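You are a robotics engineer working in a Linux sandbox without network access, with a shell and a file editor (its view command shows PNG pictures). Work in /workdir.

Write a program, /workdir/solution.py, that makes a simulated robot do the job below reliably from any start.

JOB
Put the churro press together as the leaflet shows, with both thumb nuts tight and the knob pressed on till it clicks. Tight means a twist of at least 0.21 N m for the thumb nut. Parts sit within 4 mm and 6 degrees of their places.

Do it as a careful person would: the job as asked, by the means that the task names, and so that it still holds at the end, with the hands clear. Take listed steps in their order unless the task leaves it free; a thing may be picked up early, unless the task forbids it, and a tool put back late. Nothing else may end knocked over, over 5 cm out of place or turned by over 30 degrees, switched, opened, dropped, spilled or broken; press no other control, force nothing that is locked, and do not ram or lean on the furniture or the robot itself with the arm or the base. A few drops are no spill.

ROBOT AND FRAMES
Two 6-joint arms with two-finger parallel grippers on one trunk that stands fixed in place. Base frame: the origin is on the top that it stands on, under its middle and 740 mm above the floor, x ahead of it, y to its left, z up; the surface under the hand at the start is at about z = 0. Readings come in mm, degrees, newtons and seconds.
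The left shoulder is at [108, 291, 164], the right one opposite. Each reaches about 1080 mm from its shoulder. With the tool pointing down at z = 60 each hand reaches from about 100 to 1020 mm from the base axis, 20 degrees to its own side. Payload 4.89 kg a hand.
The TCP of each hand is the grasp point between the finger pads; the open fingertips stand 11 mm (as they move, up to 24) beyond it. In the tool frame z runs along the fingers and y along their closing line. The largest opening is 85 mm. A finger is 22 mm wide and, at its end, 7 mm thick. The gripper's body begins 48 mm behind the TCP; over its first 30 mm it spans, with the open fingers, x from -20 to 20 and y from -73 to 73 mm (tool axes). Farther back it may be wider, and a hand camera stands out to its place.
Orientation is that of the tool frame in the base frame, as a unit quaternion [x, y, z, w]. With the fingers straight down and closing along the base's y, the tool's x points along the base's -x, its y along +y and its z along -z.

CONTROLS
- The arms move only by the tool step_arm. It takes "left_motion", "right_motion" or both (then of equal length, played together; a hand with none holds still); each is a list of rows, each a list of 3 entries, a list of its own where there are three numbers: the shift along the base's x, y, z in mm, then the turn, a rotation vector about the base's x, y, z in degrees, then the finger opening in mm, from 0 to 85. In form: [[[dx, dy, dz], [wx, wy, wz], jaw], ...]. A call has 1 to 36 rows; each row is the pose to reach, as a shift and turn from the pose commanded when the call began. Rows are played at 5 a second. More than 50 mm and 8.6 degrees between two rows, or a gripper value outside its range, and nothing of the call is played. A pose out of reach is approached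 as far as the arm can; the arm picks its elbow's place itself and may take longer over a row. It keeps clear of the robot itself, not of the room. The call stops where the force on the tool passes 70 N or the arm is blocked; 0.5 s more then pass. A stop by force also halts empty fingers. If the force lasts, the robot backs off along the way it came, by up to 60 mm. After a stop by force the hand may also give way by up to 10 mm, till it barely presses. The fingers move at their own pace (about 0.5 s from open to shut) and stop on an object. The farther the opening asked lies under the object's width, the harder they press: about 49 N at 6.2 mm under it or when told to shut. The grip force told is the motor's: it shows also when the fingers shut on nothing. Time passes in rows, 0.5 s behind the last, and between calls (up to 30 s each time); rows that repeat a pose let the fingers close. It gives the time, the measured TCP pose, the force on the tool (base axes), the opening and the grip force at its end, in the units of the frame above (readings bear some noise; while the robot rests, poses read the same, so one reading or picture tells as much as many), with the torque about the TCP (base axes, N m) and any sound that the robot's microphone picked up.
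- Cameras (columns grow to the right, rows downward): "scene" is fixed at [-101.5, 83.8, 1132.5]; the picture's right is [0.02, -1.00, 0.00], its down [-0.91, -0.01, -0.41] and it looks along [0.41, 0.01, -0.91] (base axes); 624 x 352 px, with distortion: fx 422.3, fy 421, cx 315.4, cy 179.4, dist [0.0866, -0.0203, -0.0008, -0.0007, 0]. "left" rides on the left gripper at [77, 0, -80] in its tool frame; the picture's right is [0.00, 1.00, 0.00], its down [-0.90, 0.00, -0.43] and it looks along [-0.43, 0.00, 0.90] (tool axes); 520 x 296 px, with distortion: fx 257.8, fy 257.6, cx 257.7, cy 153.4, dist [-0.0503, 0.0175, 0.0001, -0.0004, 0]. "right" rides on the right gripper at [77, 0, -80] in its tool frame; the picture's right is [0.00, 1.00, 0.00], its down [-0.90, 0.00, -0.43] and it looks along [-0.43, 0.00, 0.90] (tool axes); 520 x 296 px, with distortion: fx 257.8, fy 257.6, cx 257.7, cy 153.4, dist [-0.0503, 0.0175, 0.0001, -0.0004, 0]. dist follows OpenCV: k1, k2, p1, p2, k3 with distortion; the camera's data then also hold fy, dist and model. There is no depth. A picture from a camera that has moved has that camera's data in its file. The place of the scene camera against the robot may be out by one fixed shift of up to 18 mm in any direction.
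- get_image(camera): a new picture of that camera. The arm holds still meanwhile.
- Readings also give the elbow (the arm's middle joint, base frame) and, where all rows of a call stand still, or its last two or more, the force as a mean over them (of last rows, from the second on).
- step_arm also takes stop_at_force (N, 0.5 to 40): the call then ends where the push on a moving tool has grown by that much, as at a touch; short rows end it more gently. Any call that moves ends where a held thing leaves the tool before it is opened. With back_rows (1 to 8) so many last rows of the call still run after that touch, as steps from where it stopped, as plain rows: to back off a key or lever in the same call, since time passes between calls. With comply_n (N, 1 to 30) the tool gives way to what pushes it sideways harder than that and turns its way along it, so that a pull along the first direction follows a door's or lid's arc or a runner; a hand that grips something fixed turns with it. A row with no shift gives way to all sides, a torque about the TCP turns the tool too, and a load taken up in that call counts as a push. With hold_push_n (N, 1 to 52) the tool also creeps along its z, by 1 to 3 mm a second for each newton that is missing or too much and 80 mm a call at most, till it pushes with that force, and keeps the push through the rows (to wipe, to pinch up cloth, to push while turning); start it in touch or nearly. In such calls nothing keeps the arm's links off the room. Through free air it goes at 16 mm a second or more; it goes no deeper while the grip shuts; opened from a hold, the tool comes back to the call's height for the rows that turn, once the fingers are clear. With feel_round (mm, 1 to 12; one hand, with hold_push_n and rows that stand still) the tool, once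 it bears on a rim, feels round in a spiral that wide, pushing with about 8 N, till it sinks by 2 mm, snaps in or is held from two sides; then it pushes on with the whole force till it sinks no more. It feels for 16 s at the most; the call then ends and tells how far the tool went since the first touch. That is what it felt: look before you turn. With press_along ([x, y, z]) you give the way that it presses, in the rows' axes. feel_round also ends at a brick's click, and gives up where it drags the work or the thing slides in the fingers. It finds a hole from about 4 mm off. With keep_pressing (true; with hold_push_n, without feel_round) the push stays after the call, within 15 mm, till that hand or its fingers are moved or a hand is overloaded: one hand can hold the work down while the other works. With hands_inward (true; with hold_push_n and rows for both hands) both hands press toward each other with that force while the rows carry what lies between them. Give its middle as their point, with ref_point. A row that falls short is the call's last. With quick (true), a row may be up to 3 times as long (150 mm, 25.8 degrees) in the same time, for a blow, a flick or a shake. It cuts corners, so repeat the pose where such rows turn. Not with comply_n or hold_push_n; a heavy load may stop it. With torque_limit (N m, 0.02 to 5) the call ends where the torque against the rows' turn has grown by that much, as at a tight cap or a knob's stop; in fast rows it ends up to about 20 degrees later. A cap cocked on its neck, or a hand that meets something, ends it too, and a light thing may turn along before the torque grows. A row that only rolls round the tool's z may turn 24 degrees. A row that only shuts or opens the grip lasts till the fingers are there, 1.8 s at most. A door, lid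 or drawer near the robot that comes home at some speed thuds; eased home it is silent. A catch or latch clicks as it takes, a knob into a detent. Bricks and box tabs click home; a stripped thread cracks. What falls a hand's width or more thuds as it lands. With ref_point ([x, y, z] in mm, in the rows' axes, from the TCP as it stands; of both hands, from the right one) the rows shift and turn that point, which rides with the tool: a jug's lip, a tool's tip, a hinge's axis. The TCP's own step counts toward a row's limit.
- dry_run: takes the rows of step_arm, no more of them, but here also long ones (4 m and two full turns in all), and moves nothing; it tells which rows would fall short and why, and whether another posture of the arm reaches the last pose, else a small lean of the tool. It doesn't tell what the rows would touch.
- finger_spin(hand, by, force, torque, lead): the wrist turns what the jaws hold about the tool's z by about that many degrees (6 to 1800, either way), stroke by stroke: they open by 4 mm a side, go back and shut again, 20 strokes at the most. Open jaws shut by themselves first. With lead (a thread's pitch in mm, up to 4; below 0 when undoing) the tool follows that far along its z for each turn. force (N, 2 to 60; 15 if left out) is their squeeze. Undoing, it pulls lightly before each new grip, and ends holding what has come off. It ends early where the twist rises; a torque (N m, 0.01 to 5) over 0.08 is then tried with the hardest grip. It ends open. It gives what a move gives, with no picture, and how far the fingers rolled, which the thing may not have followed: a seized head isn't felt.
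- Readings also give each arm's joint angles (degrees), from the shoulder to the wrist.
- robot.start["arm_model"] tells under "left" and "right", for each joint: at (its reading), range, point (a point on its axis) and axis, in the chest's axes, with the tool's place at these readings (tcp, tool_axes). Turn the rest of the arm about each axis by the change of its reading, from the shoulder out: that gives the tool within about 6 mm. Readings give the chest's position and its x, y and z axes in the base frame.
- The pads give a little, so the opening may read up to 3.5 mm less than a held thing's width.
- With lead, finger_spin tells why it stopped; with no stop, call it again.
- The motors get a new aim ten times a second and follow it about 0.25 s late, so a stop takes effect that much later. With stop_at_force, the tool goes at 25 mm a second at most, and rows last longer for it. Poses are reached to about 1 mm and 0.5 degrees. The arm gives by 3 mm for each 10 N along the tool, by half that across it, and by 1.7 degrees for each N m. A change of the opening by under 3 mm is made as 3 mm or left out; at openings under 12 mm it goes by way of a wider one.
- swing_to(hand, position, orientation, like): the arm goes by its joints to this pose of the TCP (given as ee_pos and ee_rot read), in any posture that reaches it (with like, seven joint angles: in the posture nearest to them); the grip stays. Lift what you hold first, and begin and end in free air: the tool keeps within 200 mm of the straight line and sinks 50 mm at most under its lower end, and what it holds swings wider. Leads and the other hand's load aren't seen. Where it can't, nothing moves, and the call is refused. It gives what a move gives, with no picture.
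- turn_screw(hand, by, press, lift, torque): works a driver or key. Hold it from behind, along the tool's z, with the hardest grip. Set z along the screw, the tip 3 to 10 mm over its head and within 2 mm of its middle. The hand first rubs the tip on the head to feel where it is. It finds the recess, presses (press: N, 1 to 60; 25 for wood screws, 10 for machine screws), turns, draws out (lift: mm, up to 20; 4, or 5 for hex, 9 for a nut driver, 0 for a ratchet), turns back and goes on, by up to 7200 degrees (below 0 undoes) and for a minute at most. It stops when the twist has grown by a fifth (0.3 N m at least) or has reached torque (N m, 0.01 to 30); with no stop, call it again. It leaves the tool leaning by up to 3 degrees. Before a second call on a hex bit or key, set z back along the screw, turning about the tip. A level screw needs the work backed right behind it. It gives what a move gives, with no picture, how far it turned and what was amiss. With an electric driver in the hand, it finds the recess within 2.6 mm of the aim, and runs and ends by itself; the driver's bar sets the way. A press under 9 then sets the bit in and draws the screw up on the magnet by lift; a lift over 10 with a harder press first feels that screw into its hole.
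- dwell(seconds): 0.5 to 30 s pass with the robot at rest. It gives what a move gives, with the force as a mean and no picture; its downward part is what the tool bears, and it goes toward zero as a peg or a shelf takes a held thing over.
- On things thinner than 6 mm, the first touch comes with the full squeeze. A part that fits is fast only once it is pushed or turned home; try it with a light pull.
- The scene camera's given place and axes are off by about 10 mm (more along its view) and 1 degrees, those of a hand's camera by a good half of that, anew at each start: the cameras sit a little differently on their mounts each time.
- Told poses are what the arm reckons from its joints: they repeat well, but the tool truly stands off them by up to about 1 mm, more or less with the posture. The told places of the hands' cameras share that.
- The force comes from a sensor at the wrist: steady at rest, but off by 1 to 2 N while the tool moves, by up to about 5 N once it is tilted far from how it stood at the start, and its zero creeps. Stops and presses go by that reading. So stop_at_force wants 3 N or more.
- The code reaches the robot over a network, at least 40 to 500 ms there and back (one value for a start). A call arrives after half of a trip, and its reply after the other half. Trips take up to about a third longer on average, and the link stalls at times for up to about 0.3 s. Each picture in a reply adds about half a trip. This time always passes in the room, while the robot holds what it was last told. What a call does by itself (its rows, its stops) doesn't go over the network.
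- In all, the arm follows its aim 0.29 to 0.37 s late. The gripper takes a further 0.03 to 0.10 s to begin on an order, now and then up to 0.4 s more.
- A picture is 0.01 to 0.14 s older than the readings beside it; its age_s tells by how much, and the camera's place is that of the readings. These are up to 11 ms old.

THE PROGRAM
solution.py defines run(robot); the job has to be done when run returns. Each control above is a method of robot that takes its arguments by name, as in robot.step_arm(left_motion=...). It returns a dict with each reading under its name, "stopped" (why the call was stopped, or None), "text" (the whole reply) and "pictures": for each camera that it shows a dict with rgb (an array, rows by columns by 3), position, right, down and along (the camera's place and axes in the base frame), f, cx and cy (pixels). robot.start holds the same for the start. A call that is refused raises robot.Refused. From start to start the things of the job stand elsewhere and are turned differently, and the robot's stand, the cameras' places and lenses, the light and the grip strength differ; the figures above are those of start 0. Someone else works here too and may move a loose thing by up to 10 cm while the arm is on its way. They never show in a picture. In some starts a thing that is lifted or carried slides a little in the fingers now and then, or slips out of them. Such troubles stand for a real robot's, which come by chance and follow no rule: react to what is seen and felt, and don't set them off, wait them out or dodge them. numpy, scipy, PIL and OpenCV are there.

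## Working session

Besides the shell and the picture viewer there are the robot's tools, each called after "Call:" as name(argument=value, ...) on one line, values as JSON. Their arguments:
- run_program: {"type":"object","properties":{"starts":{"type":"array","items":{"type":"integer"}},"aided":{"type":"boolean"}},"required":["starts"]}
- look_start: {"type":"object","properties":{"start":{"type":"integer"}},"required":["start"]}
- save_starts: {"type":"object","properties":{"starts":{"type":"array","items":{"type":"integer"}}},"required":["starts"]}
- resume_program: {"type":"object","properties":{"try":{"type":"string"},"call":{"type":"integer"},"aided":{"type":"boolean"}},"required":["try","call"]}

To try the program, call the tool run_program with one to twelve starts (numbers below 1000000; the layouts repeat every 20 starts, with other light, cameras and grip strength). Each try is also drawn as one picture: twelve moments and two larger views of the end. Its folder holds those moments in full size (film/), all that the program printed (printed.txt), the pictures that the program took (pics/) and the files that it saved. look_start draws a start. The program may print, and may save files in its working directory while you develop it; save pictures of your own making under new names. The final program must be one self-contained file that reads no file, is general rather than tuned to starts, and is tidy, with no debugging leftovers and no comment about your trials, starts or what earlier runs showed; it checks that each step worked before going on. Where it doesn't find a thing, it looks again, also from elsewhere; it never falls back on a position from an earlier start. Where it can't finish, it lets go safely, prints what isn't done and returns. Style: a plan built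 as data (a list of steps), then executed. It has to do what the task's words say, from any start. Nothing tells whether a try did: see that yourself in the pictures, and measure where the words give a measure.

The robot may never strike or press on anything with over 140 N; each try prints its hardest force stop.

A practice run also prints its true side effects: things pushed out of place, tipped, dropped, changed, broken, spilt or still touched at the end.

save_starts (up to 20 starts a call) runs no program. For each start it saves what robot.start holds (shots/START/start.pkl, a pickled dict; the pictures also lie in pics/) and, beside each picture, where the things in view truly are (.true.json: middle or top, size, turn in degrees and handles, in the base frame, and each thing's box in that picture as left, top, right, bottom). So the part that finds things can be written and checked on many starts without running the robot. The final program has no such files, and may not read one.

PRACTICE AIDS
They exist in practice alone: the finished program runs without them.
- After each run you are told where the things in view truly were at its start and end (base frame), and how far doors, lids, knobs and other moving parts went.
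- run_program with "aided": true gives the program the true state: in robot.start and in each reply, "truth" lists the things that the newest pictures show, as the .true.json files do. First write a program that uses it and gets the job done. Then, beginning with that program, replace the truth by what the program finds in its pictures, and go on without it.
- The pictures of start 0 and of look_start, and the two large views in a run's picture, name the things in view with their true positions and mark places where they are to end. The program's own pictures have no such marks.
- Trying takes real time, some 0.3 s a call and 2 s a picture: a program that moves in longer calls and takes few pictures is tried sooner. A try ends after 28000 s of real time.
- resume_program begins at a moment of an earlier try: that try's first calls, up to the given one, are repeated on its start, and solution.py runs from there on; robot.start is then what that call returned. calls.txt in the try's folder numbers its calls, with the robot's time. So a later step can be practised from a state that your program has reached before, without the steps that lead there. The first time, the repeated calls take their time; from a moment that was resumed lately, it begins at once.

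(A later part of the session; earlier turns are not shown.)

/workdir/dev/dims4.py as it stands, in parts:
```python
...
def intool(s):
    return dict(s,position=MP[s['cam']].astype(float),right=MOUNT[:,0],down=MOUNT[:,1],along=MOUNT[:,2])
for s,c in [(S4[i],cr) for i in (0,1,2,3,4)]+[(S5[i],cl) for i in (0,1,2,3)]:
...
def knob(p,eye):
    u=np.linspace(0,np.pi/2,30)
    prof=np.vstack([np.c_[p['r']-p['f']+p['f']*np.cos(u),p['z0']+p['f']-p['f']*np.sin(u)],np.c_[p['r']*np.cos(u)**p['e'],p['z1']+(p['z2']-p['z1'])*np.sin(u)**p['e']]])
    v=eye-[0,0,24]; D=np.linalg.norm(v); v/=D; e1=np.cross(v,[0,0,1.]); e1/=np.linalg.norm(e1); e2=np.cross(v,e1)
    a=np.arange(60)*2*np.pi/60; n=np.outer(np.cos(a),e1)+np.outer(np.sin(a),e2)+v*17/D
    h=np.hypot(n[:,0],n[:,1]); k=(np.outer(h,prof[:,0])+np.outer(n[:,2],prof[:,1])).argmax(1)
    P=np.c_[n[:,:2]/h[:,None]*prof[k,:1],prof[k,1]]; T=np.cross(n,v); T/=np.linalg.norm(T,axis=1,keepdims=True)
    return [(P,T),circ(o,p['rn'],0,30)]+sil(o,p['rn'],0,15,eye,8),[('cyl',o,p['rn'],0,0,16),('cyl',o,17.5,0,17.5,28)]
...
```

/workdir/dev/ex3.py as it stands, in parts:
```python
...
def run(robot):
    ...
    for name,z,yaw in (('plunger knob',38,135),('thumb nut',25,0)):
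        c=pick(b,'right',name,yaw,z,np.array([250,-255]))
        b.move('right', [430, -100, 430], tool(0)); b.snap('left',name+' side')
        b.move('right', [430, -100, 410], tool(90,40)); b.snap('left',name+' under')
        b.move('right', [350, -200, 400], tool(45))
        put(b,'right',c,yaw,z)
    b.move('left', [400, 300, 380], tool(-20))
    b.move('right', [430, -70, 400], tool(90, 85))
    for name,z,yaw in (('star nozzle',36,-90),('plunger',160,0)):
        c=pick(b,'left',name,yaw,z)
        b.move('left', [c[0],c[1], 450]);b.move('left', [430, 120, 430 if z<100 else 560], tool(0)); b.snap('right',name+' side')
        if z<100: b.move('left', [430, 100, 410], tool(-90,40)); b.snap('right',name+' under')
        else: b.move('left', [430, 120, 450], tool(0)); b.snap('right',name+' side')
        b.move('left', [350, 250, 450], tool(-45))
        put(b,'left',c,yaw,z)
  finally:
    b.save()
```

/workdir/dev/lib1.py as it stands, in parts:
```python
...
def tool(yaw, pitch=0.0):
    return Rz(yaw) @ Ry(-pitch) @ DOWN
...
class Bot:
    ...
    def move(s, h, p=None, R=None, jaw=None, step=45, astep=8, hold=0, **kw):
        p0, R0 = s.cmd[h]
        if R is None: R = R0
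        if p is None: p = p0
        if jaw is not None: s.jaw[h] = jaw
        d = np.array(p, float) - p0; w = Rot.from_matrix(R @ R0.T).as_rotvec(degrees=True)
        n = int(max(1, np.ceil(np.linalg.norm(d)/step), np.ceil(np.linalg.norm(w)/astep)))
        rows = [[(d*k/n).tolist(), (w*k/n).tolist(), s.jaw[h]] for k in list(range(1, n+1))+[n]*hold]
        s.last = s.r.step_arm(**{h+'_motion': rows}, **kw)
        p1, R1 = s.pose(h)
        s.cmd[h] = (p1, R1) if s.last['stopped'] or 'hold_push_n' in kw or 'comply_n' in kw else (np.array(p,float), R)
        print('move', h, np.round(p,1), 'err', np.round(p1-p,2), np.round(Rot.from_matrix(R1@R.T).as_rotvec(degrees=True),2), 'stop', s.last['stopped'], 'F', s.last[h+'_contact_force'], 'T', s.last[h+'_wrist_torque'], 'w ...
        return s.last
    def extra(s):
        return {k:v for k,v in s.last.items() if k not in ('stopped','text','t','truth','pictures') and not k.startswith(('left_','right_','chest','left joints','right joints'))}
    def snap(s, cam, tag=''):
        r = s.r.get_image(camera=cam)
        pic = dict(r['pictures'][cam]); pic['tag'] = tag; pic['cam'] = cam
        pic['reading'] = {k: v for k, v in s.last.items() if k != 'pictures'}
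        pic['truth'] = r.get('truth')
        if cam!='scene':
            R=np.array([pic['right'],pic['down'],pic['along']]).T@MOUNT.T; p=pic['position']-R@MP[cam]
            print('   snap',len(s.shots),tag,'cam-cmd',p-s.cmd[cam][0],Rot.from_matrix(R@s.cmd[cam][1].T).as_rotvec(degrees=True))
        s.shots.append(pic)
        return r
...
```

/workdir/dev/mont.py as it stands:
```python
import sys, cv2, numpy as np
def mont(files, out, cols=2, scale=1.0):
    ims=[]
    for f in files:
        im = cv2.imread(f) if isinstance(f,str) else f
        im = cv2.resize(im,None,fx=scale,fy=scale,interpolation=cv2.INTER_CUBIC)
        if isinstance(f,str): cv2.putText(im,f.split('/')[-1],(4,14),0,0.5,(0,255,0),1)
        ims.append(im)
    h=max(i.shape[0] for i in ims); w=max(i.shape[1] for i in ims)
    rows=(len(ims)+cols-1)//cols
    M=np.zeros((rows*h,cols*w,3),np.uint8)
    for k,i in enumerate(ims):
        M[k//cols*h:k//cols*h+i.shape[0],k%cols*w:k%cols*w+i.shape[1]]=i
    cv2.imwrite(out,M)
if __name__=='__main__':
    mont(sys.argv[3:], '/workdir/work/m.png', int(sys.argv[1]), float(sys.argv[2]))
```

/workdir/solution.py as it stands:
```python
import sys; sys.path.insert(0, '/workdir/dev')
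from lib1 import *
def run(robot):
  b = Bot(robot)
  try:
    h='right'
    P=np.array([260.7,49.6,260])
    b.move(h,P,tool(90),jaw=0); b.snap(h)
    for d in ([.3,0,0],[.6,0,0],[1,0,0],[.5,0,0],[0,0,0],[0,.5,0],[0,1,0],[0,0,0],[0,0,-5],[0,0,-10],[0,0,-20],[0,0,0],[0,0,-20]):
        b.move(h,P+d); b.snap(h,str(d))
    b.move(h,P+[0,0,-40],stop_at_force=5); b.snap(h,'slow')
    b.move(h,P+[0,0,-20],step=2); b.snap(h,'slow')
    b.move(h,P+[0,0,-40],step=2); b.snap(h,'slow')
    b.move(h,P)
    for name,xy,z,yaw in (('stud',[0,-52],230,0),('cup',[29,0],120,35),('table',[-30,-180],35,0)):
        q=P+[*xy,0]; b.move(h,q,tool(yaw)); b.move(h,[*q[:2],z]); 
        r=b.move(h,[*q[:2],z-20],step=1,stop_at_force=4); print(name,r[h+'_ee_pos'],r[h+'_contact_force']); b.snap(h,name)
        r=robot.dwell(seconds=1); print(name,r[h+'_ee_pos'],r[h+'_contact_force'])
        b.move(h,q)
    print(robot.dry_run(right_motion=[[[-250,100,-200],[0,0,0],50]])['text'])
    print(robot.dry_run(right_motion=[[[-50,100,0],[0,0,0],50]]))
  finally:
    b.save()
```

```bash
mkdir -p /workdir/dev/src; cd /workdir/dev/src; cat > 10_shapes.py <<'EOF'
"""Assembles the table churro press: nozzle, barrel, plunger, yoke, two thumb nuts and the knob.

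The hand cameras find everything by fitting the known outlines of the parts to the edges in their
pictures. Lengths are in mm, angles in degrees, and poses are 4 x 4 matrices in the base frame.
"""
from dataclasses import dataclass, field

import cv2
import numpy as np
from scipy.optimize import least_squares
from scipy.spatial.transform import Rotation

inv = np.linalg.inv
norm = np.linalg.norm


class Setback(Exception):
    """A step went wrong in a way that another attempt may mend."""


class GiveUp(Exception):
    """The job cannot safely go on."""


# ---------------------------------------------------------------- geometry

def pose(at=(0, 0, 0), turn=(0, 0, 0)):
    """The pose with this origin and this rotation vector."""
    result = np.eye(4)
    result[:3, :3] = cv2.Rodrigues(np.radians(np.array(turn, float)))[0]
    result[:3, 3] = at
    return result


def upright(x, y, z=0.0, yaw=0.0):
    return pose((x, y, z), (0, 0, yaw))


def moved(frame, points):
    return np.asarray(points, float) @ frame[:3, :3].T + frame[:3, 3]


def unit(vectors):
    return vectors / np.maximum(norm(vectors, axis=-1, keepdims=True), 1e-9)


def bearing(vector):
    return np.degrees(np.arctan2(vector[1], vector[0]))


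def wrapped(angle, period=360):
    return (angle + period / 2) % period - period / 2


def lean_of(frame):
    """The angle between a pose's z axis and the vertical."""
    return np.degrees(np.arccos(np.clip(frame[2, 2], -1, 1)))


def grid(*axes):
    return np.stack(np.meshgrid(*axes, indexing="ij"), -1).reshape(-1, len(axes))


def spread(reach, step):
    return np.arange(-(reach // step), reach // step + 1) * step


# ---------------------------------------------------------------- shapes

@dataclass
class Shape:
    """The edges by which a thing shows in a picture, and the solids that hide what lies behind it."""
    lines: list = field(default_factory=list)   # straight edges: (from, to)
    rims: list = field(default_factory=list)    # level circles: (x, y, radius, z)
    walls: list = field(default_factory=list)   # cylinders seen by their sides: (x, y, radius, z0, z1)
    dome: np.ndarray = None                     # profile of a convex round body: rows of (radius, z)
    boxes: list = field(default_factory=list)   # (low corner, high corner)
    tubes: list = field(default_factory=list)   # (x, y, outer radius, inner radius, z0, z1)

    def outline(self, eye, step):
        """Points and tangents, about a step apart, of the edges that can be seen from the eye."""
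        lines, points, tangents = list(self.lines), [], []
        for x, y, radius, z0, z1 in self.walls:
            towards = np.arctan2(eye[1] - y, eye[0] - x)
            aside = np.arccos(min(1.0, radius / np.hypot(eye[0] - x, eye[1] - y)))
            for angle in (towards - aside, towards + aside):
                foot = (x + radius * np.cos(angle), y + radius * np.sin(angle))
                lines.append(((*foot, z0), (*foot, z1)))
        for start, end in lines:
            run = np.subtract(end, start)
            count = int(max(3, norm(run) / step / 1.5))
            points.append(start + np.outer((np.arange(count) + 1) / (count + 1), run))
            tangents.append(np.tile(unit(run), (count, 1)))
        for x, y, radius, z in self.rims:
            cos, sin = self.circle(radius, step)
            points.append(np.c_[x + radius * cos, y + radius * sin, z + 0 * cos])
            tangents.append(np.c_[-sin, cos, 0 * cos])
        if self.dome is not None:
            radius = self.dome[:, 0].max()
            sight = eye - (0, 0, self.dome[:, 1].mean())
            across = unit(np.cross(sight, (1e-3, 0, 1)))
            cos, sin = self.circle(radius, step)
            normals = (np.outer(cos, across) + np.outer(sin, np.cross(unit(sight), across))
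                       + sight * radius / (sight @ sight))
            farthest = self.dome[(np.c_[norm(normals[:, :2], axis=1), normals[:, 2]] @ self.dome.T).argmax(1)]
            points.append(np.c_[unit(normals[:, :2]) * farthest[:, :1], farthest[:, 1]])
            tangents.append(unit(np.cross(normals, sight)))
        points, tangents = np.vstack(points), np.vstack(tangents)
        shown = ~self.hides(points, eye)
        return points[shown], tangents[shown]

    @staticmethod
    def circle(radius, step):
        angles = np.linspace(0, 2 * np.pi, int(max(10, 2 * np.pi * radius / step)), endpoint=False)
        return np.cos(angles), np.sin(angles)

    def hides(self, points, eye, margin=-0.3):
        """Which points lie behind the solids, these being grown by the margin."""
        rays = eye - points
        rays = np.where(abs(rays) < 1e-6, 1e-6, rays)
        hidden = np.zeros(len(points), bool)

        def slab(low, high, axes):
            a = (np.subtract(low, margin) - points[:, axes]) / rays[:, axes]
            b = (np.add(high, margin) - points[:, axes]) / rays[:, axes]
            return np.minimum(a, b).max(1).clip(0), np.maximum(a, b).min(1).clip(None, 1)

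        def disc(x, y, radius):
            offset = points[:, :2] - (x, y)
            a, b = (rays[:, :2] ** 2).sum(1), (offset * rays[:, :2]).sum(1)
            half = np.sqrt((b * b - a * ((offset ** 2).sum(1) - radius ** 2)).clip(0))
            return (-b - half) / a, (-b + half) / a

        for low, high in self.boxes:
            enter, leave = slab(low, high, [0, 1, 2])
            hidden |= enter < leave
        for x, y, outer, inner, z0, z1 in self.tubes:
            (enter, leave), (near, far) = slab([z0], [z1], [2]), disc(x, y, outer + margin)
            enter, leave = np.maximum(enter, near), np.minimum(leave, far)
            near, far = disc(x, y, max(0, inner - margin) if inner else 0)
            hidden |= (enter < leave) & ((enter < near) | (leave > far))
        return hidden


def rectangle(half_x, half_y, z):
    corners = [(half_x, half_y, z), (-half_x, half_y, z), (-half_x, -half_y, z), (half_x, -half_y, z)]
    return list(zip(corners, corners[1:] + corners[:1]))


def knob_profile():
    angles = np.linspace(0, np.pi / 2, 24)
    under = np.c_[16.9 + 2 * np.cos(angles), 17.4 - 2 * np.sin(angles)]
    over = np.c_[18.9 * np.cos(angles) ** 0.8, 25 + 9 * np.sin(angles) ** 0.8]
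    return np.vstack([under, over])


POSTS = (-52, 52)                   # along the stand's x
CUP_FLOOR, CUP_RIM, SHOULDER, STUD_TOP = 68, 86, 178, 200

STAND = Shape(
    lines=rectangle(80.1, 58, 3) + rectangle(65.9, 34.8, 68) + rectangle(65.9, 34.8, 58.5),
    rims=[(0, 0, 32, 85.5), (0, 0, 26.1, 85.5), (0, 0, 26.1, 68), (0, 0, 16.6, 68)]
    + [(x, 0, 7.5, 177.8) for x in POSTS],
    walls=[(x, 0, 7.5, 72, 177) for x in POSTS] + [(x, 0, 3.9, 180, 197) for x in POSTS],
    boxes=[((-80, -58, 0), (80, 58, 3)), ((-66, -35, 58.5), (66, 35, 68))],
    tubes=[(0, 0, 32, 26.1, 67, 85.5)] + [(x, 0, 7.5, 0, 0, 177.8) for x in POSTS]
    + [(x, 0, 4, 0, 177, 200) for x in POSTS])
NOZZLE = Shape(rims=[(0, 0, 25, 23), (0, 0, 25, 15)], tubes=[(0, 0, 25, 0, 15, 23), (0, 0, 12, 0, 0, 16)])
BARREL = Shape(rims=[(0, 0, 25.3, 97.5), (0, 0, 22.2, 97.5), (0, 0, 25.3, 0)], walls=[(0, 0, 25.3, 0, 97)],
               tubes=[(0, 0, 25.3, 22.2, 0, 97.5)])
PLUNGER = Shape(rims=[(0, 0, 21.3, 17), (0, 0, 21.3, 0.5), (0, 0, 4.8, 162.5)], walls=[(0, 0, 4.8, 17, 162)],
                tubes=[(0, 0, 21.3, 0, 0.5, 17), (0, 0, 4.8, 0, 16, 162.5)])
YOKE = Shape(lines=rectangle(67.7, 15.9, 12) + rectangle(67.7, 15.9, 0),
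             rims=[(0, 0, 5.8, 12)] + [(x, 0, 4.6, 12) for x in POSTS], boxes=[((-67.7, -15.9, 0), (67.7, 15.9, 12))])
NUT = Shape(rims=[(0, 0, 14.85, 14.2), (0, 0, 14.85, 3.5), (0, 0, 4.1, 14.2)], tubes=[(0, 0, 14.85, 0, 3.5, 14.2)])
KNOB = Shape(rims=[(0, 0, 10.8, 0)], walls=[(0, 0, 10.8, 0, 15)], dome=knob_profile(),
             tubes=[(0, 0, 10.8, 0, 0, 17), (0, 0, 17, 0, 17, 27)])
RING = Shape(rims=[(0, 0, 36, 20), (0, 0, 17, 20), (0, 0, 36, 0)], tubes=[(0, 0, 36, 17, 0, 20)])


def fingertip(jaw):
    """How far the fingertips stand beyond the TCP at this opening."""
    return np.sqrt(57.15 ** 2 - (jaw / 2 - 5.2) ** 2) - 32.4


def fingers(jaw):
    """The gripper's fingers in the tool frame."""
    tip, shape = fingertip(jaw), Shape()
    for side in (-1, 1):
        inner, outer, end = side * (jaw / 2 + 0.15), side * (jaw / 2 + 6.8), tip - 1.9
        shape.lines += [((11, inner, end), (11, outer, end)), ((11, outer, end - 3), (11, outer, end - 30)),
                        ((-11, inner, end - 3), (-11, inner, end - 22))]
        for half_x, near, far, z1 in ((11, 0.2, 6.8, end), (8, 6, 14, tip - 11), (18, -12, 34, tip - 39)):
            low, high = sorted((side * (jaw / 2 + near), side * (jaw / 2 + far)))
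            shape.boxes.append(((-half_x, low, -60), (half_x, high, z1)))
    return shape
EOF
cat > 20_vision.py <<'EOF'


# ---------------------------------------------------------------- pictures and edge fitting

def camera_mount(depth):
    return pose((77, 0, depth), (0, -25.47, 0)) @ pose(turn=(0, 0, 90))


MOUNTS = {"left": camera_mount(-79.6), "right": camera_mount(-78.2)}


class View:
    """A picture of a hand camera, with what is known of the moment when it was taken."""

    def __init__(self, picture, hand, jaw, mount_errors):
        self.hand, self.mount_errors = hand, mount_errors
        self.image = cv2.GaussianBlur(picture["rgb"].astype(np.float32) / 255, (0, 0), 0.6)
        self.size = np.array(self.image.shape[1::-1])
        self.focal = np.array([picture["f"], picture.get("fy", picture["f"])])
        self.centre = np.array([picture["cx"], picture["cy"]])
        self.radial = picture.get("dist", (0, 0))[:2]
        self.told = pose(picture["position"])
        self.told[:3, :3] = np.array([picture["right"], picture["down"], picture["along"]]).T
        self.tool = self.told @ inv(MOUNTS[hand])
        self.jaw = jaw
        self.hand_shape = fingers(jaw)
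        self.slopes = [cv2.Sobel(self.image, cv2.CV_32F, *order, scale=1 / 8) for order in ((1, 0), (0, 1))]
        self.fields = {}

    def camera(self, error=None):
        """The camera's true pose, given the error of its mount as a shift and a turn."""
        error = self.mount_errors[self.hand] if error is None else error
        return self.told @ pose(error[:3], error[3:6])

    def distortion(self, flat):
        square = np.minimum((flat ** 2).sum(-1, keepdims=True), 3)
        return 1 + square * (self.radial[0] + square * self.radial[1])

    def pixels(self, points):
        """Projects points given in the camera's frame."""
        flat = points[..., :2] / np.maximum(points[..., 2:], 1)
        return flat * self.distortion(flat) * self.focal + self.centre

    def on_level(self, pixels, z):
        """Where the rays through these pixels meet the level plane at this height."""
        flat = seen = (pixels - self.centre) / self.focal
        for _ in range(4):
            flat = seen / self.distortion(flat)
        camera = self.camera()
        rays = np.c_[flat, np.ones(len(flat))] @ camera[:3, :3].T
        return camera[:2, 3] + rays[:, :2] * (z - camera[2, 3]) / np.minimum(rays[:, 2:], -1e-3)

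    def within(self, pixels):
        return ((pixels > 3) & (pixels < self.size - 4)).all(-1)

    def unhidden(self, points, blockers, margin=1.0):
        """Which points of the base frame are in the picture, and behind none of the (shape, pose) pairs."""
        camera = self.camera()
        shown = self.within(self.pixels(moved(inv(camera), points)))
        for shape, frame in blockers:
            back = inv(frame)
            shown &= ~shape.hides(moved(back, points), moved(back, camera[:3, 3]), margin)
        return shown

    def outline(self, shape, frame, blockers=(), spacing=3.0):
        """The visible edge points and tangents of a shape at a pose, in the shape's frame."""
        eye = moved(inv(frame), self.camera()[:3, 3])
        points, tangents = shape.outline(eye, spacing * norm(eye - (0, 0, 30)) / self.focal[0])
        if shape is not self.hand_shape:
            blockers = [*blockers, (self.hand_shape, self.tool)]
        shown = self.unhidden(moved(frame, points), blockers)
        return points[shown], tangents[shown]

    def trace(self, points, tangents):
        """The pixels and pixel normals of edge points given in the camera's frame."""
        pixels = self.pixels(points)
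        return pixels, unit(self.pixels(points + 0.3 * tangents) - pixels)[..., ::-1] * (1, -1)

    @staticmethod
    def sample(image, pixels):
        return cv2.remap(image, pixels.astype(np.float32), None, cv2.INTER_LINEAR)

    def edge_field(self, blur):
        """Per pixel, the edge's direction as (cos, sin) of its double angle, scaled by its clarity."""
        if blur not in self.fields:
            dx, dy = self.slopes
            tensor = np.dstack([(dx * dx - dy * dy).sum(2), 2 * (dx * dy).sum(2), (dx * dx + dy * dy).sum(2)])
            tensor = cv2.GaussianBlur(tensor, (0, 0), blur)
            floor = 3 * np.median(tensor[..., 2]) + (0.04 * cv2.blur(self.image.mean(2), (9, 9))) ** 2
            self.fields[blur] = tensor[..., :2] / (tensor[..., 2] + floor)[..., None]
        return self.fields[blur]

    def support(self, points, tangents, blur=0.7):
        """How clearly, up to 1, an edge runs through each point; these are in the camera's frame."""
        pixels, normals = self.trace(points, tangents)
        columns, rows = np.moveaxis(np.rint(pixels).clip(0, self.size - 1).astype(int), -1, 0)
        found = self.edge_field(blur)[rows, columns]
        nx, ny = normals[..., 0], normals[..., 1]
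        return (found[..., 0] * (nx * nx - ny * ny) + found[..., 1] * 2 * nx * ny) * self.within(pixels)

    def nearest_edges(self, pixels, normals, reach):
        """The offset along each normal of the likeliest edge within reach, and its weight up to 1."""
        steps = spread(reach + 1.5, 0.25)
        across = pixels[:, None] + normals[:, None] * steps[:, None]
        along = (normals[:, ::-1] * (1, -1))[:, None]
        profile = sum(self.sample(self.image, across + k * along) for k in (-1, 0, 1)) / 3
        slope = norm(profile[:, 4:] - profile[:, :-4], axis=2)
        before, here, after, steps = slope[:, :-4], slope[:, 2:-2], slope[:, 4:], steps[4:-4]
        peaks = (here >= slope[:, 1:-3]) & (here > slope[:, 3:-1])
        merit = peaks * here * np.exp(-0.5 * (steps / reach) ** 2)
        best = np.arange(len(pixels)), merit.argmax(1)
        shift = 0.25 * (before - after)[best] / np.minimum((before - 2 * here + after)[best], -1e-6)
        level = 0.12 * profile.mean((1, 2)) + 0.02
        return steps[best[1]] + shift.clip(-0.25, 0.25), (merit[best] > 0) * (here[best] / level).clip(0, 1) ** 1.5


@dataclass
class Target:
    """A shape to be matched in a view; its pose, and perhaps the mount's error, follow from the unknowns."""
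    view: View
    shape: Shape
    place: callable
    blockers: list = field(default_factory=list)
    mount_error: callable = lambda unknowns: None

    def to_camera(self, unknowns):
        return inv(self.view.camera(self.mount_error(unknowns))) @ self.place(unknowns)

    def outline(self, unknowns, spacing=3.0):
        return self.view.outline(self.shape, self.place(unknowns), self.blockers, spacing)


def best_guess(targets, guesses, blur, spacing=5.0):
    """The guess whose outlines lie best on edges; the outlines are those of the middle guess."""
    score = np.zeros(len(guesses))
    for target in targets:
        points, tangents = target.outline(guesses[len(guesses) // 2], spacing)
        for first in range(0, len(guesses) if len(points) else 0, 2000):
            frames = np.array([target.to_camera(guess) for guess in guesses[first:first + 2000]])
            turns = frames[:, :3, :3].transpose(0, 2, 1)
            score[first:first + 2000] += target.view.support(
                points @ turns + frames[:, None, :3, 3], tangents @ turns, blur).sum(1)
    return guesses[score.argmax()]


def fit_edges(targets, start, doubt, reaches=(3, 2, 1.5), expected=None):
    """Refines the unknowns till the outlines lie on the edges; doubt is how far each may be from the expected."""
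    unknowns = np.array(start, float)
    expected = unknowns if expected is None else expected
    for reach in reaches:
        matches = []
        for target in targets:
            points, tangents = target.outline(unknowns)
            if len(points):
                frame = target.to_camera(unknowns)
                pixels, normals = target.view.trace(moved(frame, points), tangents @ frame[:3, :3].T)
                offsets, weights = target.view.nearest_edges(pixels, normals, reach)
                matches.append((target, points, pixels + normals * offsets[:, None], normals, weights))

        def misfit(values):
            gaps = [(((target.view.pixels(moved(target.to_camera(values), points)) - edges) * normals).sum(1), weights)
                    for target, points, edges, normals, weights in matches]
            softened = [weights * np.sign(gap) * np.sqrt(np.log1p((gap / (0.2 * reach)) ** 2)) for gap, weights in gaps]
            return np.concatenate([*softened, 2 * (values - expected) / doubt])

        unknowns = least_squares(misfit, unknowns, max_nfev=10, xtol=1e-5).x
    return unknowns


def clarity(targets, unknowns):
    """The mean edge support of the outlines, up to 1, and the number of points behind it."""
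    found = []
    for target in targets:
        points, tangents = target.outline(unknowns)
        frame = target.to_camera(unknowns)
        found.extend(target.view.support(moved(frame, points), tangents @ frame[:3, :3].T))
    return (np.mean(found) if found else 0.0), len(found)


def calibrate(views, stand):
    """Fits a hand camera's mount error and the stand's pose to views of the stand and of the fingers."""
    errors, hand = views[0].mount_errors, views[0].hand
    on_fingers = [Target(view, view.hand_shape, lambda u, view=view: view.tool, mount_error=lambda u: u[:6])
                  for view in views]
    on_stand = [Target(view, STAND, lambda u: upright(*u[6:]), mount_error=lambda u: u[:6]) for view in views]
    unknowns = np.r_[errors[hand], stand[:2, 3], 0, bearing(stand[:, 0])]
    shifts = grid(*[[0]] * 6, spread(12, 2), spread(12, 2), [0], spread(4, 2))
    unknowns = best_guess(on_stand, unknowns + shifts, 1.5, spacing=9)
    doubt = np.array([15, 15, 20, 1.5, 1.5, 1.5, 50, 50, 0.5, 20])
    for reaches in ((4, 3, 2), (1.5, 1.5)):
        unknowns = fit_edges(on_fingers + on_stand, unknowns, doubt, reaches, np.r_[np.zeros(6), unknowns[6:8], 0, unknowns[9]])
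        errors[hand] = unknowns[:6]
    return upright(*unknowns[6:]), min(clarity(on_stand, unknowns)[0], clarity(on_fingers, unknowns)[0])


def calibrate_roughly(views):
    """Finds the shift of a hand camera on its mount from where the fingers show."""
    errors, hand = views[0].mount_errors, views[0].hand
    targets = [Target(view, view.hand_shape, lambda u, view=view: view.tool, mount_error=lambda u: np.r_[u, 0, 0, 0])
               for view in views]
    shift = best_guess(targets, grid(spread(18, 1.5), spread(18, 1.5), spread(27, 3)), 2.0, spacing=3)
    errors[hand] = np.r_[shift, 0, 0, 0]
    errors[hand] = np.r_[fit_edges(targets, shift, 10.0, (4, 3, 2)), 0, 0, 0]
EOF
cd ..; cat > load.py <<'EOF'
import glob, pickle, sys, time, numpy as np
np.set_printoptions(precision=2,suppress=True,linewidth=200)
exec(compile(''.join(open(f).read() for f in sorted(glob.glob('/workdir/dev/src/[0-9]*.py'))),'/workdir/dev/all.py','exec'))
open('/workdir/dev/all.py','w').write(''.join(open(f).read() for f in sorted(glob.glob('/workdir/dev/src/[0-9]*.py'))))
from mont import mont
def overlay(view, items, zoom=3, pad=12, full=False):
    pts=[]
    for shape,frame,*bl in items:
        p,t=view.outline(shape,frame,*bl); pts.append(view.pixels(moved(inv(view.camera())@frame,p)))
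    uv=np.vstack(pts) if pts else np.zeros((0,2))
    if full or not len(uv): lo=np.zeros(2,int); hi=view.size
    else: lo=np.maximum(uv.min(0)-pad,0).astype(int); hi=(uv.max(0)+pad).astype(int)
    im=cv2.resize((view.image[lo[1]:hi[1],lo[0]:hi[0],::-1]*255).astype(np.uint8),None,fx=zoom,fy=zoom,interpolation=cv2.INTER_CUBIC)
    for u in (uv-lo+.5)*zoom-.5: cv2.circle(im,tuple(np.round(u).astype(int)),1 if zoom>1.5 else 0,(0,255,0),-1)
    return im
EOF
cat > t1.py <<'EOF'
from load import *
S5=pickle.load(open('/workdir/runs/005_start0/shots.pkl','rb'))
S4=pickle.load(open('/workdir/runs/004_start0/shots.pkl','rb'))
E={h:np.zeros(6) for h in ('left','right')}
mk=lambda s:View(s,s['cam'],s['reading'][s['cam']+'_grip_width'],E)
for V in ([mk(S5[i]) for i in (4,5,6,7,8,9,10)],[mk(S4[i]) for i in (8,10,12,16,19)],[mk(S4[i]) for i in (9,11,13,15,20)]):
    t=time.time(); E[V[0].hand]=np.zeros(6)
    calibrate_roughly(V[:3]); print(E[V[0].hand],time.time()-t)
    st,q=calibrate(V,upright(266,44,0,92)); print(E[V[0].hand],st[:3,3],bearing(st[:,0]),q,time.time()-t)
EOF
python3 t1.py
```

```text
[-5.3  -4.07 10.04  0.    0.    0.  ] 0.8311798572540283
[-6.26 -2.83  9.43  0.76  0.51 -0.05] [259.78  50.49   0.46] 89.97443429923678 0.6867189934006873 1.606949806213379
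[ 4.03 -2.98 -9.76  0.    0.    0.  ] 0.8229916095733643
[ 3.11 -2.67 -9.83  0.22  0.4  -0.09] [260.72  49.6    0.3 ] 90.02479662656829 0.7262414685151151 1.3689730167388916
[ 4.03 -3.04 -9.69  0.    0.    0.  ] 0.8304002285003662
[ 3.42 -2.63 -9.75  0.24  0.3   0.04] [260.76  49.65   0.25] 89.87715786226329 0.724139515824779 1.4059956073760986
```

```bash
cd /workdir/dev/src; python3 - <<'EOF'
s=open('10_shapes.py').read()
s=s.replace('''        return hidden


def rectangle''','''        return hidden

    def gaps(self, points):
        """The distance of each point from the solids."""
        beyond = [np.maximum(low - points, points - high) for low, high in self.boxes]
        for x, y, outer, _, z0, z1 in self.tubes:
            beyond.append(np.c_[np.hypot(points[:, 0] - x, points[:, 1] - y) - outer,
                                np.maximum(z0 - points[:, 2], points[:, 2] - z1)])
        return np.min([norm(b.clip(0), axis=1) + b.max(1).clip(None, 0) for b in beyond], axis=0)


def rectangle''')
open('10_shapes.py','w').write(s)
EOF
cat > 30_arms.py <<'EOF'


# ---------------------------------------------------------------- arms

FLIP = pose(turn=(0, 180, 0))       # from a hand's frame (z up, camera behind its x) to its tool frame
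UPPER_ARM, FOREARM, WRIST_OFFSET, WRIST_LINK, TOOL_LENGTH = 425, 392, 134, 100, 242
MAST = Shape(tubes=[(0, 0, 50, 0, 0, 140), (-55, 0, 35, 0, 0, 1200)])


def hand_pose(spot):
    """A spot is (x, y, z, yaw, pitch, roll) of the TCP; with no pitch and roll the fingers point down."""
    return upright(*spot[:4]) @ pose(turn=(0, -spot[4], 0)) @ pose(turn=(spot[5], 0, 0))


def spot_of(frame, near_yaw):
    yaw, dip, roll = Rotation.from_matrix(frame[:3, :3]).as_euler("ZYX", degrees=True)
    return np.r_[frame[:3, 3], near_yaw + wrapped(yaw - near_yaw), -dip, roll]


def level(x, y, z, yaw, pitch=0.0):
    return np.array([x, y, z, yaw, pitch, 0.0])


def shifted(spot, z=0.0, yaw=0.0):
    return spot + (0, 0, z, yaw, 0, 0)


def gripper_balls(jaw):
    """Balls (x, y, z, radius) in the hand's frame that cover the gripper and its camera."""
    tip, half = -fingertip(jaw), jaw / 2
    balls = [(0, 0, 122, 39), (-83, 0, 92, 21), (-55, 0, 108, 11), (42, 0, 94, 17), (42, 0, 112, 17)]
    for side in (-1, 1):
        balls += [(x, side * (half + 3.5), tip + z, 4.5) for x in (-7, 0, 7) for z in (4, 12, 22, 32)]
        balls += [(x, side * (half + 9), tip + z, 6) for x in (-4, 4) for z in (18, 30)]
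        balls += [(x, side * y, z, 11) for x in (-6, 6) for y, z in
                  ((half + 6, tip + 48), (half + 18, tip + 48), (half / 2 + 36, tip + 70), (55, tip + 93))]
        balls += [(0, side * y, z, 20) for y, z in ((12, 68), (22, 84))]
    return np.array(balls, float)


def chain(start, end, radius):
    count = int(norm(end - start) / (0.8 * radius)) + 2
    return np.c_[np.linspace(start, end, count), np.full(count, radius)]


class Arm:
    """One arm: where its links stand at a spot, and the calls that move it."""

    def __init__(self, robot, hand):
        self.robot, self.hand, self.reading = robot, hand, robot.start
        self.side = 1 if hand == "left" else -1
        self.base = np.add(robot.start["chest position"], robot.start["arm_model"][hand]["point"][0])
        self.jaw = min(85.0, self.read("grip_width"))
        self.spot = self.measured(0.0)
        self.spot[3] = self.yaw_within_reach(self.spot, self.spot[3])
        self.sure = False

    def read(self, name):
        return np.array(self.reading[f"{self.hand}_{name}"], float)

    def measured(self, near_yaw=None):
        frame = pose(self.read("ee_pos"), Rotation.from_quat(self.read("ee_rot")).as_rotvec(degrees=True)) @ FLIP
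        return spot_of(frame, self.spot[3] if near_yaw is None else near_yaw)

    def heading(self, point):
        """The direction of the arm's plane with the wrist over this point."""
        reach = np.subtract(point[:2], self.base[:2])
        return bearing(reach) + self.side * np.degrees(np.arcsin(min(1.0, WRIST_OFFSET / norm(reach))))

    def yaw_within_reach(self, point, yaw):
        heading = self.heading(point)
        return heading + wrapped(yaw - heading)

    def links(self, spot):
        """Balls that cover the arm down to the gripper, or None where it can't stand at the spot."""
        frame = hand_pose(spot)
        wrist = moved(frame, (0, 0, TOOL_LENGTH))
        heading = self.heading(wrist)
        ahead, up = upright(0, 0, 0, heading)[:3, 0], np.array([0, 0, 1.0])
        inward = self.side * np.cross(ahead, up)
        knuckle = wrist - WRIST_LINK * self.side * unit(np.cross(frame[:3, 2], inward))
        reach = knuckle - WRIST_OFFSET * inward - self.base
        span = norm(reach)
        if abs(spot[3] - heading) > 168 or reach @ ahead < 40 or not 135 < span < UPPER_ARM + FOREARM - 12:
            return None
        rise = np.arctan2(reach[2], reach @ ahead) + np.arccos(
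            (UPPER_ARM ** 2 + span ** 2 - FOREARM ** 2) / (2 * UPPER_ARM * span))
        elbow = self.base + UPPER_ARM * (np.cos(rise) * ahead + np.sin(rise) * up)
        return np.vstack([
            chain(self.base * (1, 1, 0), self.base, 66), chain(self.base, self.base + 150 * inward, 62),
            chain(self.base + 138 * inward, elbow + 138 * inward, 50), chain(elbow + 150 * inward, elbow + 10 * inward, 62),
            chain(elbow, self.base + reach, 44), chain(self.base + reach, knuckle, 46),
            chain(knuckle, wrist, 46), chain(wrist, moved(frame, (0, 0, 150)), 44)])

    def gripper(self, spot, jaw):
        balls = gripper_balls(jaw)
        return np.c_[moved(hand_pose(spot), balls[:, :3]), balls[:, 3]]

    def path(self, spots, stride, start=None):
        """The spots, a stride apart at most, along straight lines through the given ones."""
        here, path = self.spot if start is None else start, []
        for spot in spots:
            change = spot - here
            count = int(np.ceil(max(1, norm(change[:3]) / stride, norm(change[3:]) / 8)))
            path += [here + change * (k + 1) / count for k in range(count)]
            here = spot
        return path

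    def play(self, path, jaws=None, **options):
        """Runs through the spots, a row each; tells whether the arm was stopped on the way."""
        jaws = [self.jaw] * len(path) if jaws is None else jaws
        for first in range(0, len(path), 36):
            start, back = self.spot, hand_pose(self.spot)[:3, :3].T
            rows = [[(spot[:3] - start[:3]).tolist(),
                     Rotation.from_matrix(hand_pose(spot)[:3, :3] @ back).as_rotvec(degrees=True).tolist(), float(jaw)]
                    for spot, jaw in zip(path[first:first + 36], jaws[first:])]
            self.reading = self.robot.step_arm(**{f"{self.hand}_motion": rows}, **options)
            self.spot, self.jaw = path[first + len(rows) - 1].copy(), rows[-1][2]
            stop = self.reading["stopped"]
            if stop and "row's line" in stop and not (self.spot - start)[[0, 1, 3, 4, 5]].any():
                self.spot[2] = self.measured()[2]
            elif stop or "hold_push_n" in options or norm(self.measured()[:3] - self.spot[:3]) > 5:
                self.spot, self.sure = self.measured((start[3] + self.spot[3]) / 2), False
            if stop:
                return True
        return False

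    def go(self, *spots, stride=45.0, **options):
        return self.play(self.path(spots, stride), **options)

    def feel_down(self, z, force=5.0, stride=5.0):
        """Lowers the TCP to this height; tells whether it touched something first."""
        return self.go(shifted(self.spot, z - self.spot[2]), stride=stride, stop_at_force=force)

    def set_jaw(self, jaw):
        self.play([self.spot] * 2, [jaw] * 2)
        return float(self.read("grip_width"))

    def look(self, mount_errors):
        """Takes a picture; its camera data tell the hand's pose more finely than the readings."""
        picture = self.robot.get_image(camera=self.hand)["pictures"][self.hand]
        view = View(picture, self.hand, float(self.read("grip_width")), mount_errors)
        self.spot = self.spot + (spot_of(view.tool @ FLIP, self.spot[3]) - self.spot) * (0.4 if self.sure else 1)
        self.sure = True
        return view
EOF
cd ..; cat > ex5.py <<'EOF'
import sys; sys.path.insert(0, '/workdir/dev')
from load import *
class Spy:
    def __init__(s, r): s.r=r; s.start=r.start; s.Refused=r.Refused; s.shots=[]; s.last=r.start; s.tag=''; s.truth=r.start.get('truth')
    def __getattr__(s, name):
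        def call(**kw):
            out=getattr(s.r,name)(**kw)
            if name=='get_image':
                c=kw['camera']; s.truth=out.get('truth')
                s.shots.append(dict(out['pictures'][c],cam=c,tag=s.tag,truth=s.truth,reading={k:v for k,v in s.last.items() if k!='pictures'}))
            elif name!='dry_run':
                s.last=out; h=kw.get('hand') or ('left' if 'left_motion' in kw else 'right')
                ex={k:v for k,v in out.items() if k not in ('stopped','text','t','truth','pictures') and not k.startswith(('left_','right_','chest','left joints','right joints','stopped in'))}
                print(f"  {out['t']} {name} {h[0]}",{k:v for k,v in kw.items() if 'motion' not in k} or '',out[h+'_ee_pos'],'F',out[h+'_contact_force'],'T',out[h+'_wrist_torque'],'w',out[h+'_grip_width'],out[h+'_grip_force'],(out['stopped'] or '')[:100],ex or '')
            return out
        return call
E={h:np.zeros(6) for h in ('left','right')}
def true(robot,name,near=None):
    T=[t for t in robot.truth if t['name']==name]
    if near is not None: T.sort(key=lambda t:norm(np.array(t['centre'][:2])-near[:2]))
    return T[0]
def calib(arm,stand):
    V=[]
    for dy,pitch in ((-100,0),(-20,-20),(30,10),(110,-10),(0,0)):
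        s=level(0,0,0,arm.heading(stand[:3,3])+dy,pitch); cam=hand_pose(s)@FLIP@MOUNTS[arm.hand]
        s[:3]=stand[:3,3]+(0,0,90)-cam[:3,3]-cam[:3,2]*265
        arm.go(s); V.append(arm.look(E))
    calibrate_roughly(V[:3]); st,q=calibrate(V,stand); print('CAL',E[arm.hand],st[:3,3],bearing(st[:,0]),q); return st
def pick(robot,arm,name,shape,top,width,tipz,yaw,near=None):
    robot.tag=name
    c=true(robot,name,near)['centre']; s=level(c[0],c[1],330,arm.yaw_within_reach(c,yaw))
    arm.go(shifted(arm.spot,330-arm.spot[2]),s); arm.set_jaw(min(85,width+24))
    z=tipz+fingertip(width)
    for h in (top+70,top+32):
        for k in range(3):
            arm.go(level(c[0],c[1],h,s[3])); v=arm.look(E); t=true(robot,name,c)
            far=norm(np.subtract(t['centre'][:2],c[:2]))>5; c=t['centre']
            if not far: break
            print('MOVED',c)
        T=[Target(v,shape,lambda u:upright(u[0],u[1],0,u[2]))]
        u=fit_edges(T,[c[0],c[1],t['yaw']],np.array([5,5,5])); print('FIT',name,u,c,t['yaw'],clarity(T,u)); c=u
    if shape is YOKE: s[3]+=wrapped(u[2]-s[3],180)
    arm.go(level(c[0],c[1],h,s[3])); arm.feel_down(z); arm.set_jaw(max(0,width-8)); arm.look(E)
    arm.go(shifted(arm.spot,30),stride=10); arm.go(shifted(arm.spot,250),stride=30)
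    return z
def inhand(v,shape,z,bl=()):
    base=v.tool@FLIP; pl=lambda u:base@pose(u[:3],u[3:])@pose((0,0,-z))
    T=[Target(v,shape,pl,bl)]
    u=best_guess(T,grid(spread(6,1.5),[0],spread(12,1.5),[0],spread(9,3),[0]),1.2)
    u=fit_edges(T,u,np.array([5,.5,10,.7,5,.7]),expected=np.zeros(6)); print('HELD',u,clarity(T,u))
    return pose(u[:3],u[3:])@pose((0,0,-z))
def bring(robot,arm,shape,z,stand,x,hover,yaw,bl=()):
    g=moved(stand,(x,0,0)); yaw=arm.yaw_within_reach(g,yaw)
    arm.go(level(g[0],g[1],max(arm.spot[2],270+z),arm.spot[3]) if False else shifted(arm.spot,max(0,270+z-arm.spot[2])),level(g[0],g[1],270+z,yaw),stride=30)
    arm.feel_down(hover+z); v=arm.look(E); H=inhand(v,shape,z)
    T=[Target(v,STAND,lambda u:stand@upright(*u),[(shape,v.tool@FLIP@H),*bl])]
    u=fit_edges(T,np.zeros(4),np.array([1,1,.3,.5]),(2,1.5)); print('STAND',u,clarity(T,u))
    st=stand@upright(*u/2)
    g=moved(st,(x,0,hover)); s=spot_of(upright(*g,yaw)@inv(H),yaw); print('AIM',s, s-arm.spot)
    arm.go(s); return s[2]-hover
def run(robot):
  robot=Spy(robot); t0=time.time()
  try:
    L,R=Arm(robot,'left'),Arm(robot,'right')
    stand=upright(260,50,0,90)
    R.go(level(450,-330,400,0)); L.go(level(400,300,400,0)); SL=calib(L,stand)
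    z=pick(robot,L,'star nozzle',NOZZLE,23,50,17,-80)
    dz=bring(robot,L,NOZZLE,z,SL,0,80,-55)
    L.feel_down(dz+64,stride=1); print('bottom at',L.spot[2]-dz)
    L.go(shifted(L.spot,.7)); L.set_jaw(60); L.look(E); L.go(shifted(L.spot,150),stop_at_force=10); L.look(E)
    L.go(level(400,400,400,0)); R.go(level(350,-100,400,0)); SR=calib(R,stand)
    z=pick(robot,R,'press barrel',BARREL,100,51,70,0)
    dz=bring(robot,R,BARREL,z,SR,0,94,55)
    R.feel_down(dz+70,stride=1); print('bottom at',R.spot[2]-dz)
    R.set_jaw(65); R.go(shifted(R.spot,100),stop_at_force=10); R.look(E)
    R.go(level(450,-330,400,0))
    z=pick(robot,L,'plunger',PLUNGER,165,10,130,-30)
    dz=bring(robot,L,PLUNGER,z,SL,0,186,-20,[(BARREL,SL@pose((0,0,76)))])
    if not L.feel_down(dz+165,stride=1): L.feel_down(dz+85); L.feel_down(dz+70,stride=1)
    print('bottom at',L.spot[2]-dz)
    L.set_jaw(40); L.go(shifted(L.spot,60),stop_at_force=10); L.look(E)
    pickle.dump((E,SL,SR),open('/workdir/dev/state0.pkl','wb'))
    print('real',time.time()-t0)
  finally:
    pickle.dump(robot.shots,open('shots.pkl','wb'))
EOF
cp ex5.py ../solution.py
```

```text
(no output)
```

Call:
run_program(starts=[0], aided=true)

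```text
start 0: the program ran to its end; ended at 174 s after 90 calls; force stops 0; side effects: none; picture: runs/007_start0/film.png
truly, at the start (base frame, mm): star nozzle middle [288.0, 293.0, 12.0], turned 153.0 degrees; press barrel middle [307.0, -115.0, 50.0], turned 32.0 degrees; plunger middle [304.0, 215.0, 83.0], turned -88.0 degrees; yoke bar middle [15.0, -195.0, 6.0], turned -138.0 degrees; thumb nut middle [250.0, -255.0, 8.0], turned 95.0 degrees; thumb nut middle [377.0, 12.0, 8.0], turned -134.0 degrees; plunger knob middle [104.0, -47.0, 17.0], turned 132.0 degrees; leaflet middle [546.0, 27.0, 133.0], turned -92.0 degrees
truly, at the end (base frame, mm): press barrel middle [260.0, 50.0, 129.0], turned 88.0 degrees; plunger middle [260.0, 49.0, 162.0], turned -81.0 degrees; yoke bar middle [15.0, -195.0, 6.0], turned -138.0 degrees; thumb nut middle [250.0, -255.0, 8.0], turned 95.0 degrees; thumb nut middle [377.0, 12.0, 8.0], turned -134.0 degrees; plunger knob middle [104.0, -47.0, 17.0], turned 132.0 degrees; wooden ring middle [180.0, 220.0, 10.0], turned -90.0 degrees; leaflet middle [546.0, 27.0, 133.0], turned -92.0 degrees
] T [-0.09, -0.08, -0.02] w 65.6 0.0  
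  132.7 step_arm r  [449.2, -330.0, 399.8] F [0.0, 0.2, -0.1] T [-0.03, 0.0, -0.01] w 65.6 0.1  
  134.8 step_arm l  [303.3, 214.8, 330.2] F [0.0, 0.2, 0.6] T [-0.04, 0.0, -0.01] w 60.0 0.1  
  136.2 step_arm l  [303.5, 214.7, 330.4] F [0.1, 0.6, 0.7] T [-0.09, 0.01, 0.01] w 34.0 0.0  
  137.7 step_arm l  [304.0, 214.7, 235.6] F [-0.4, 0.3, 0.9] T [-0.04, -0.07, 0.01] w 34.0 0.0  
FIT plunger [303.85 214.85 -88.  ] [304.0, 215.0, 83.0] -88.0 (np.float64(0.6964503834319452), 124)
  139.0 step_arm l  [303.7, 214.4, 197.5] F [-0.2, 0.2, 1.2] T [-0.02, -0.04, 0.01] w 34.0 0.1  
FIT plunger [303.77 215.06 -88.  ] [304.0, 215.0, 83.0] -88.0 (np.float64(0.6903068433233529), 139)
  140.4 step_arm l  [303.8, 215.3, 196.7] F [-0.3, 0.0, 1.1] T [-0.01, -0.05, 0.02] w 34.0 0.2  
  143.0 step_arm l {'stop_at_force': 5.0} [303.7, 215.4, 154.4] F [-0.2, -0.1, 0.9] T [0.02, -0.05, 0.02] w 34.0 0.1  
  144.4 step_arm l  [303.7, 215.4, 154.5] F [-0.3, 0.0, 1.0] T [0.02, -0.08, 0.03] w 10.0 31.8  
  146.2 step_arm l  [303.4, 215.2, 185.2] F [-0.5, 0.2, -0.4] T [-0.02, -0.1, 0.0] w 10.0 31.2  
  148.8 step_arm l  [303.1, 214.9, 434.9] F [-0.4, 0.2, -0.6] T [-0.04, -0.06, -0.01] w 10.0 32.8  
  151.0 step_arm l  [259.1, 49.5, 424.6] F [-0.1, 0.7, -0.1] T [-0.09, -0.02, 0.01] w 10.0 32.5  
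  155.3 step_arm l {'stop_at_force': 5.0} [259.8, 50.2, 341.0] F [-0.3, 0.4, 0.6] T [-0.05, -0.05, 0.02] w 10.0 32.7  
HELD [ 0.02  0.18 -0.75 -0.06 -0.05 -0.  ] (np.float64(0.7415489268376426), 129)
STAND [ 0.12  0.13 -0.    0.08] (np.float64(0.5308451960305595), 219)
AIM [259.56  50.24 342.13 -20.    -0.05   0.06] [-0.26 -0.15  1.3  -0.07 -0.09  0.15]
  156.7 step_arm l  [258.8, 50.3, 342.0] F [-0.2, 0.0, 0.0] T [0.0, -0.04, 0.0] w 10.0 32.4  
  161.7 step_arm l {'stop_at_force': 5.0} [258.8, 50.5, 321.5] F [-0.5, 0.6, 0.4] T [0.01, -0.08, 0.01] w 10.0 32.6  
  165.7 step_arm l {'stop_at_force': 5.0} [259.1, 49.9, 241.3] F [-0.3, 0.3, 0.4] T [-0.05, -0.07, 0.02] w 10.0 33.2  
  168.5 step_arm l {'stop_at_force': 5.0} [259.1, 49.8, 234.6] F [-0.3, 0.5, 1.7] T [-0.06, -0.06, 0.01] w 10.0 32.4 stopped in row 10 (left hand): the force on the tool changed by as much as was asked; the commanded  
bottom at 78.46872539233729
  169.9 step_arm l  [259.1, 49.8, 234.6] F [-0.4, 0.6, 1.0] T [-0.09, -0.08, 0.01] w 40.0 0.0  
  173.1 step_arm l {'stop_at_force': 10} [258.9, 50.1, 294.2] F [-0.1, 0.2, 0.2] T [-0.04, -0.04, -0.01] w 40.0 0.1  
real 145.44695925712585
```

```bash
cd /workdir/runs/007_start0; grep -E "^[A-Zbr]|stopped|sound|heard" printed.txt | cut -c1-260
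```

```text
CAL [-6.17 -2.89  9.42  0.73  0.48 -0.02] [259.71  50.34   0.63] 89.9645526982747 0.682236243259732
FIT star nozzle [288.06 293.41 151.84] [288.0, 293.0, 12.0] 153.0 (np.float64(0.7789474776258667), 127)
FIT star nozzle [287.88 293.51 149.96] [288.0, 293.0, 12.0] 153.0 (np.float64(0.6713603091946375), 159)
HELD [ 0.41  0.04 -0.53 -0.39  0.34  0.  ] (np.float64(0.7484430159023201), 153)
STAND [-0.16 -0.23 -0.26  0.02] (np.float64(0.710775179500066), 379)
AIM [259.55  50.57 119.24 -55.     0.34   0.39] [-0.32  0.38  1.04 -0.07  0.41  0.33]
  57.5 step_arm l {'stop_at_force': 5.0} [259.5, 50.4, 108.9] F [-0.1, 0.1, 1.3] T [-0.02, 0.01, 0.02] w 50.0 47.9 stopped in row 14 (left hand): the force on the tool changed by as much as was asked; the commanded  
bottom at 69.65865628832226
CAL [  3.18  -2.59 -10.16   0.25   0.38  -0.06] [260.72  49.39   0.39] 89.9435608483448 0.6913702409629686
FIT press barrel [ 307.88 -115.26   32.  ] [307.0, -115.0, 50.0] 32.0 (np.float64(0.6934507875827943), 174)
FIT press barrel [ 307.89 -115.15   32.01] [307.0, -115.0, 50.0] 32.0 (np.float64(0.7247679142082427), 208)
HELD [ 0.02  0.11  0.37 -0.14  0.06  0.  ] (np.float64(0.8169570090197862), 169)
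STAND [0.21 0.05 0.02 0.15] (np.float64(0.7462471726802735), 302)
AIM [260.78  49.41 185.05  55.     0.06   0.14] [-0.07  0.1  -0.02  0.06 -0.1   0.15]
  123.3 step_arm r {'stop_at_force': 5.0} [260.6, 49.4, 170.2] F [0.3, -0.2, 0.2] T [-0.06, 0.06, 0.01] w 50.0 48.1 stopped in row 19 (right hand): the force on the tool changed by as much as was asked; the commanded 
bottom at 79.14761360717137
FIT plunger [303.85 214.85 -88.  ] [304.0, 215.0, 83.0] -88.0 (np.float64(0.6964503834319452), 124)
FIT plunger [303.77 215.06 -88.  ] [304.0, 215.0, 83.0] -88.0 (np.float64(0.6903068433233529), 139)
HELD [ 0.02  0.18 -0.75 -0.06 -0.05 -0.  ] (np.float64(0.7415489268376426), 129)
STAND [ 0.12  0.13 -0.    0.08] (np.float64(0.5308451960305595), 219)
AIM [259.56  50.24 342.13 -20.    -0.05   0.06] [-0.26 -0.15  1.3  -0.07 -0.09  0.15]
  168.5 step_arm l {'stop_at_force': 5.0} [259.1, 49.8, 234.6] F [-0.3, 0.5, 1.7] T [-0.06, -0.06, 0.01] w 10.0 32.4 stopped in row 10 (left hand): the force on the tool changed by as much as was asked; the commanded  
bottom at 78.46872539233729
real 145.44695925712585
```

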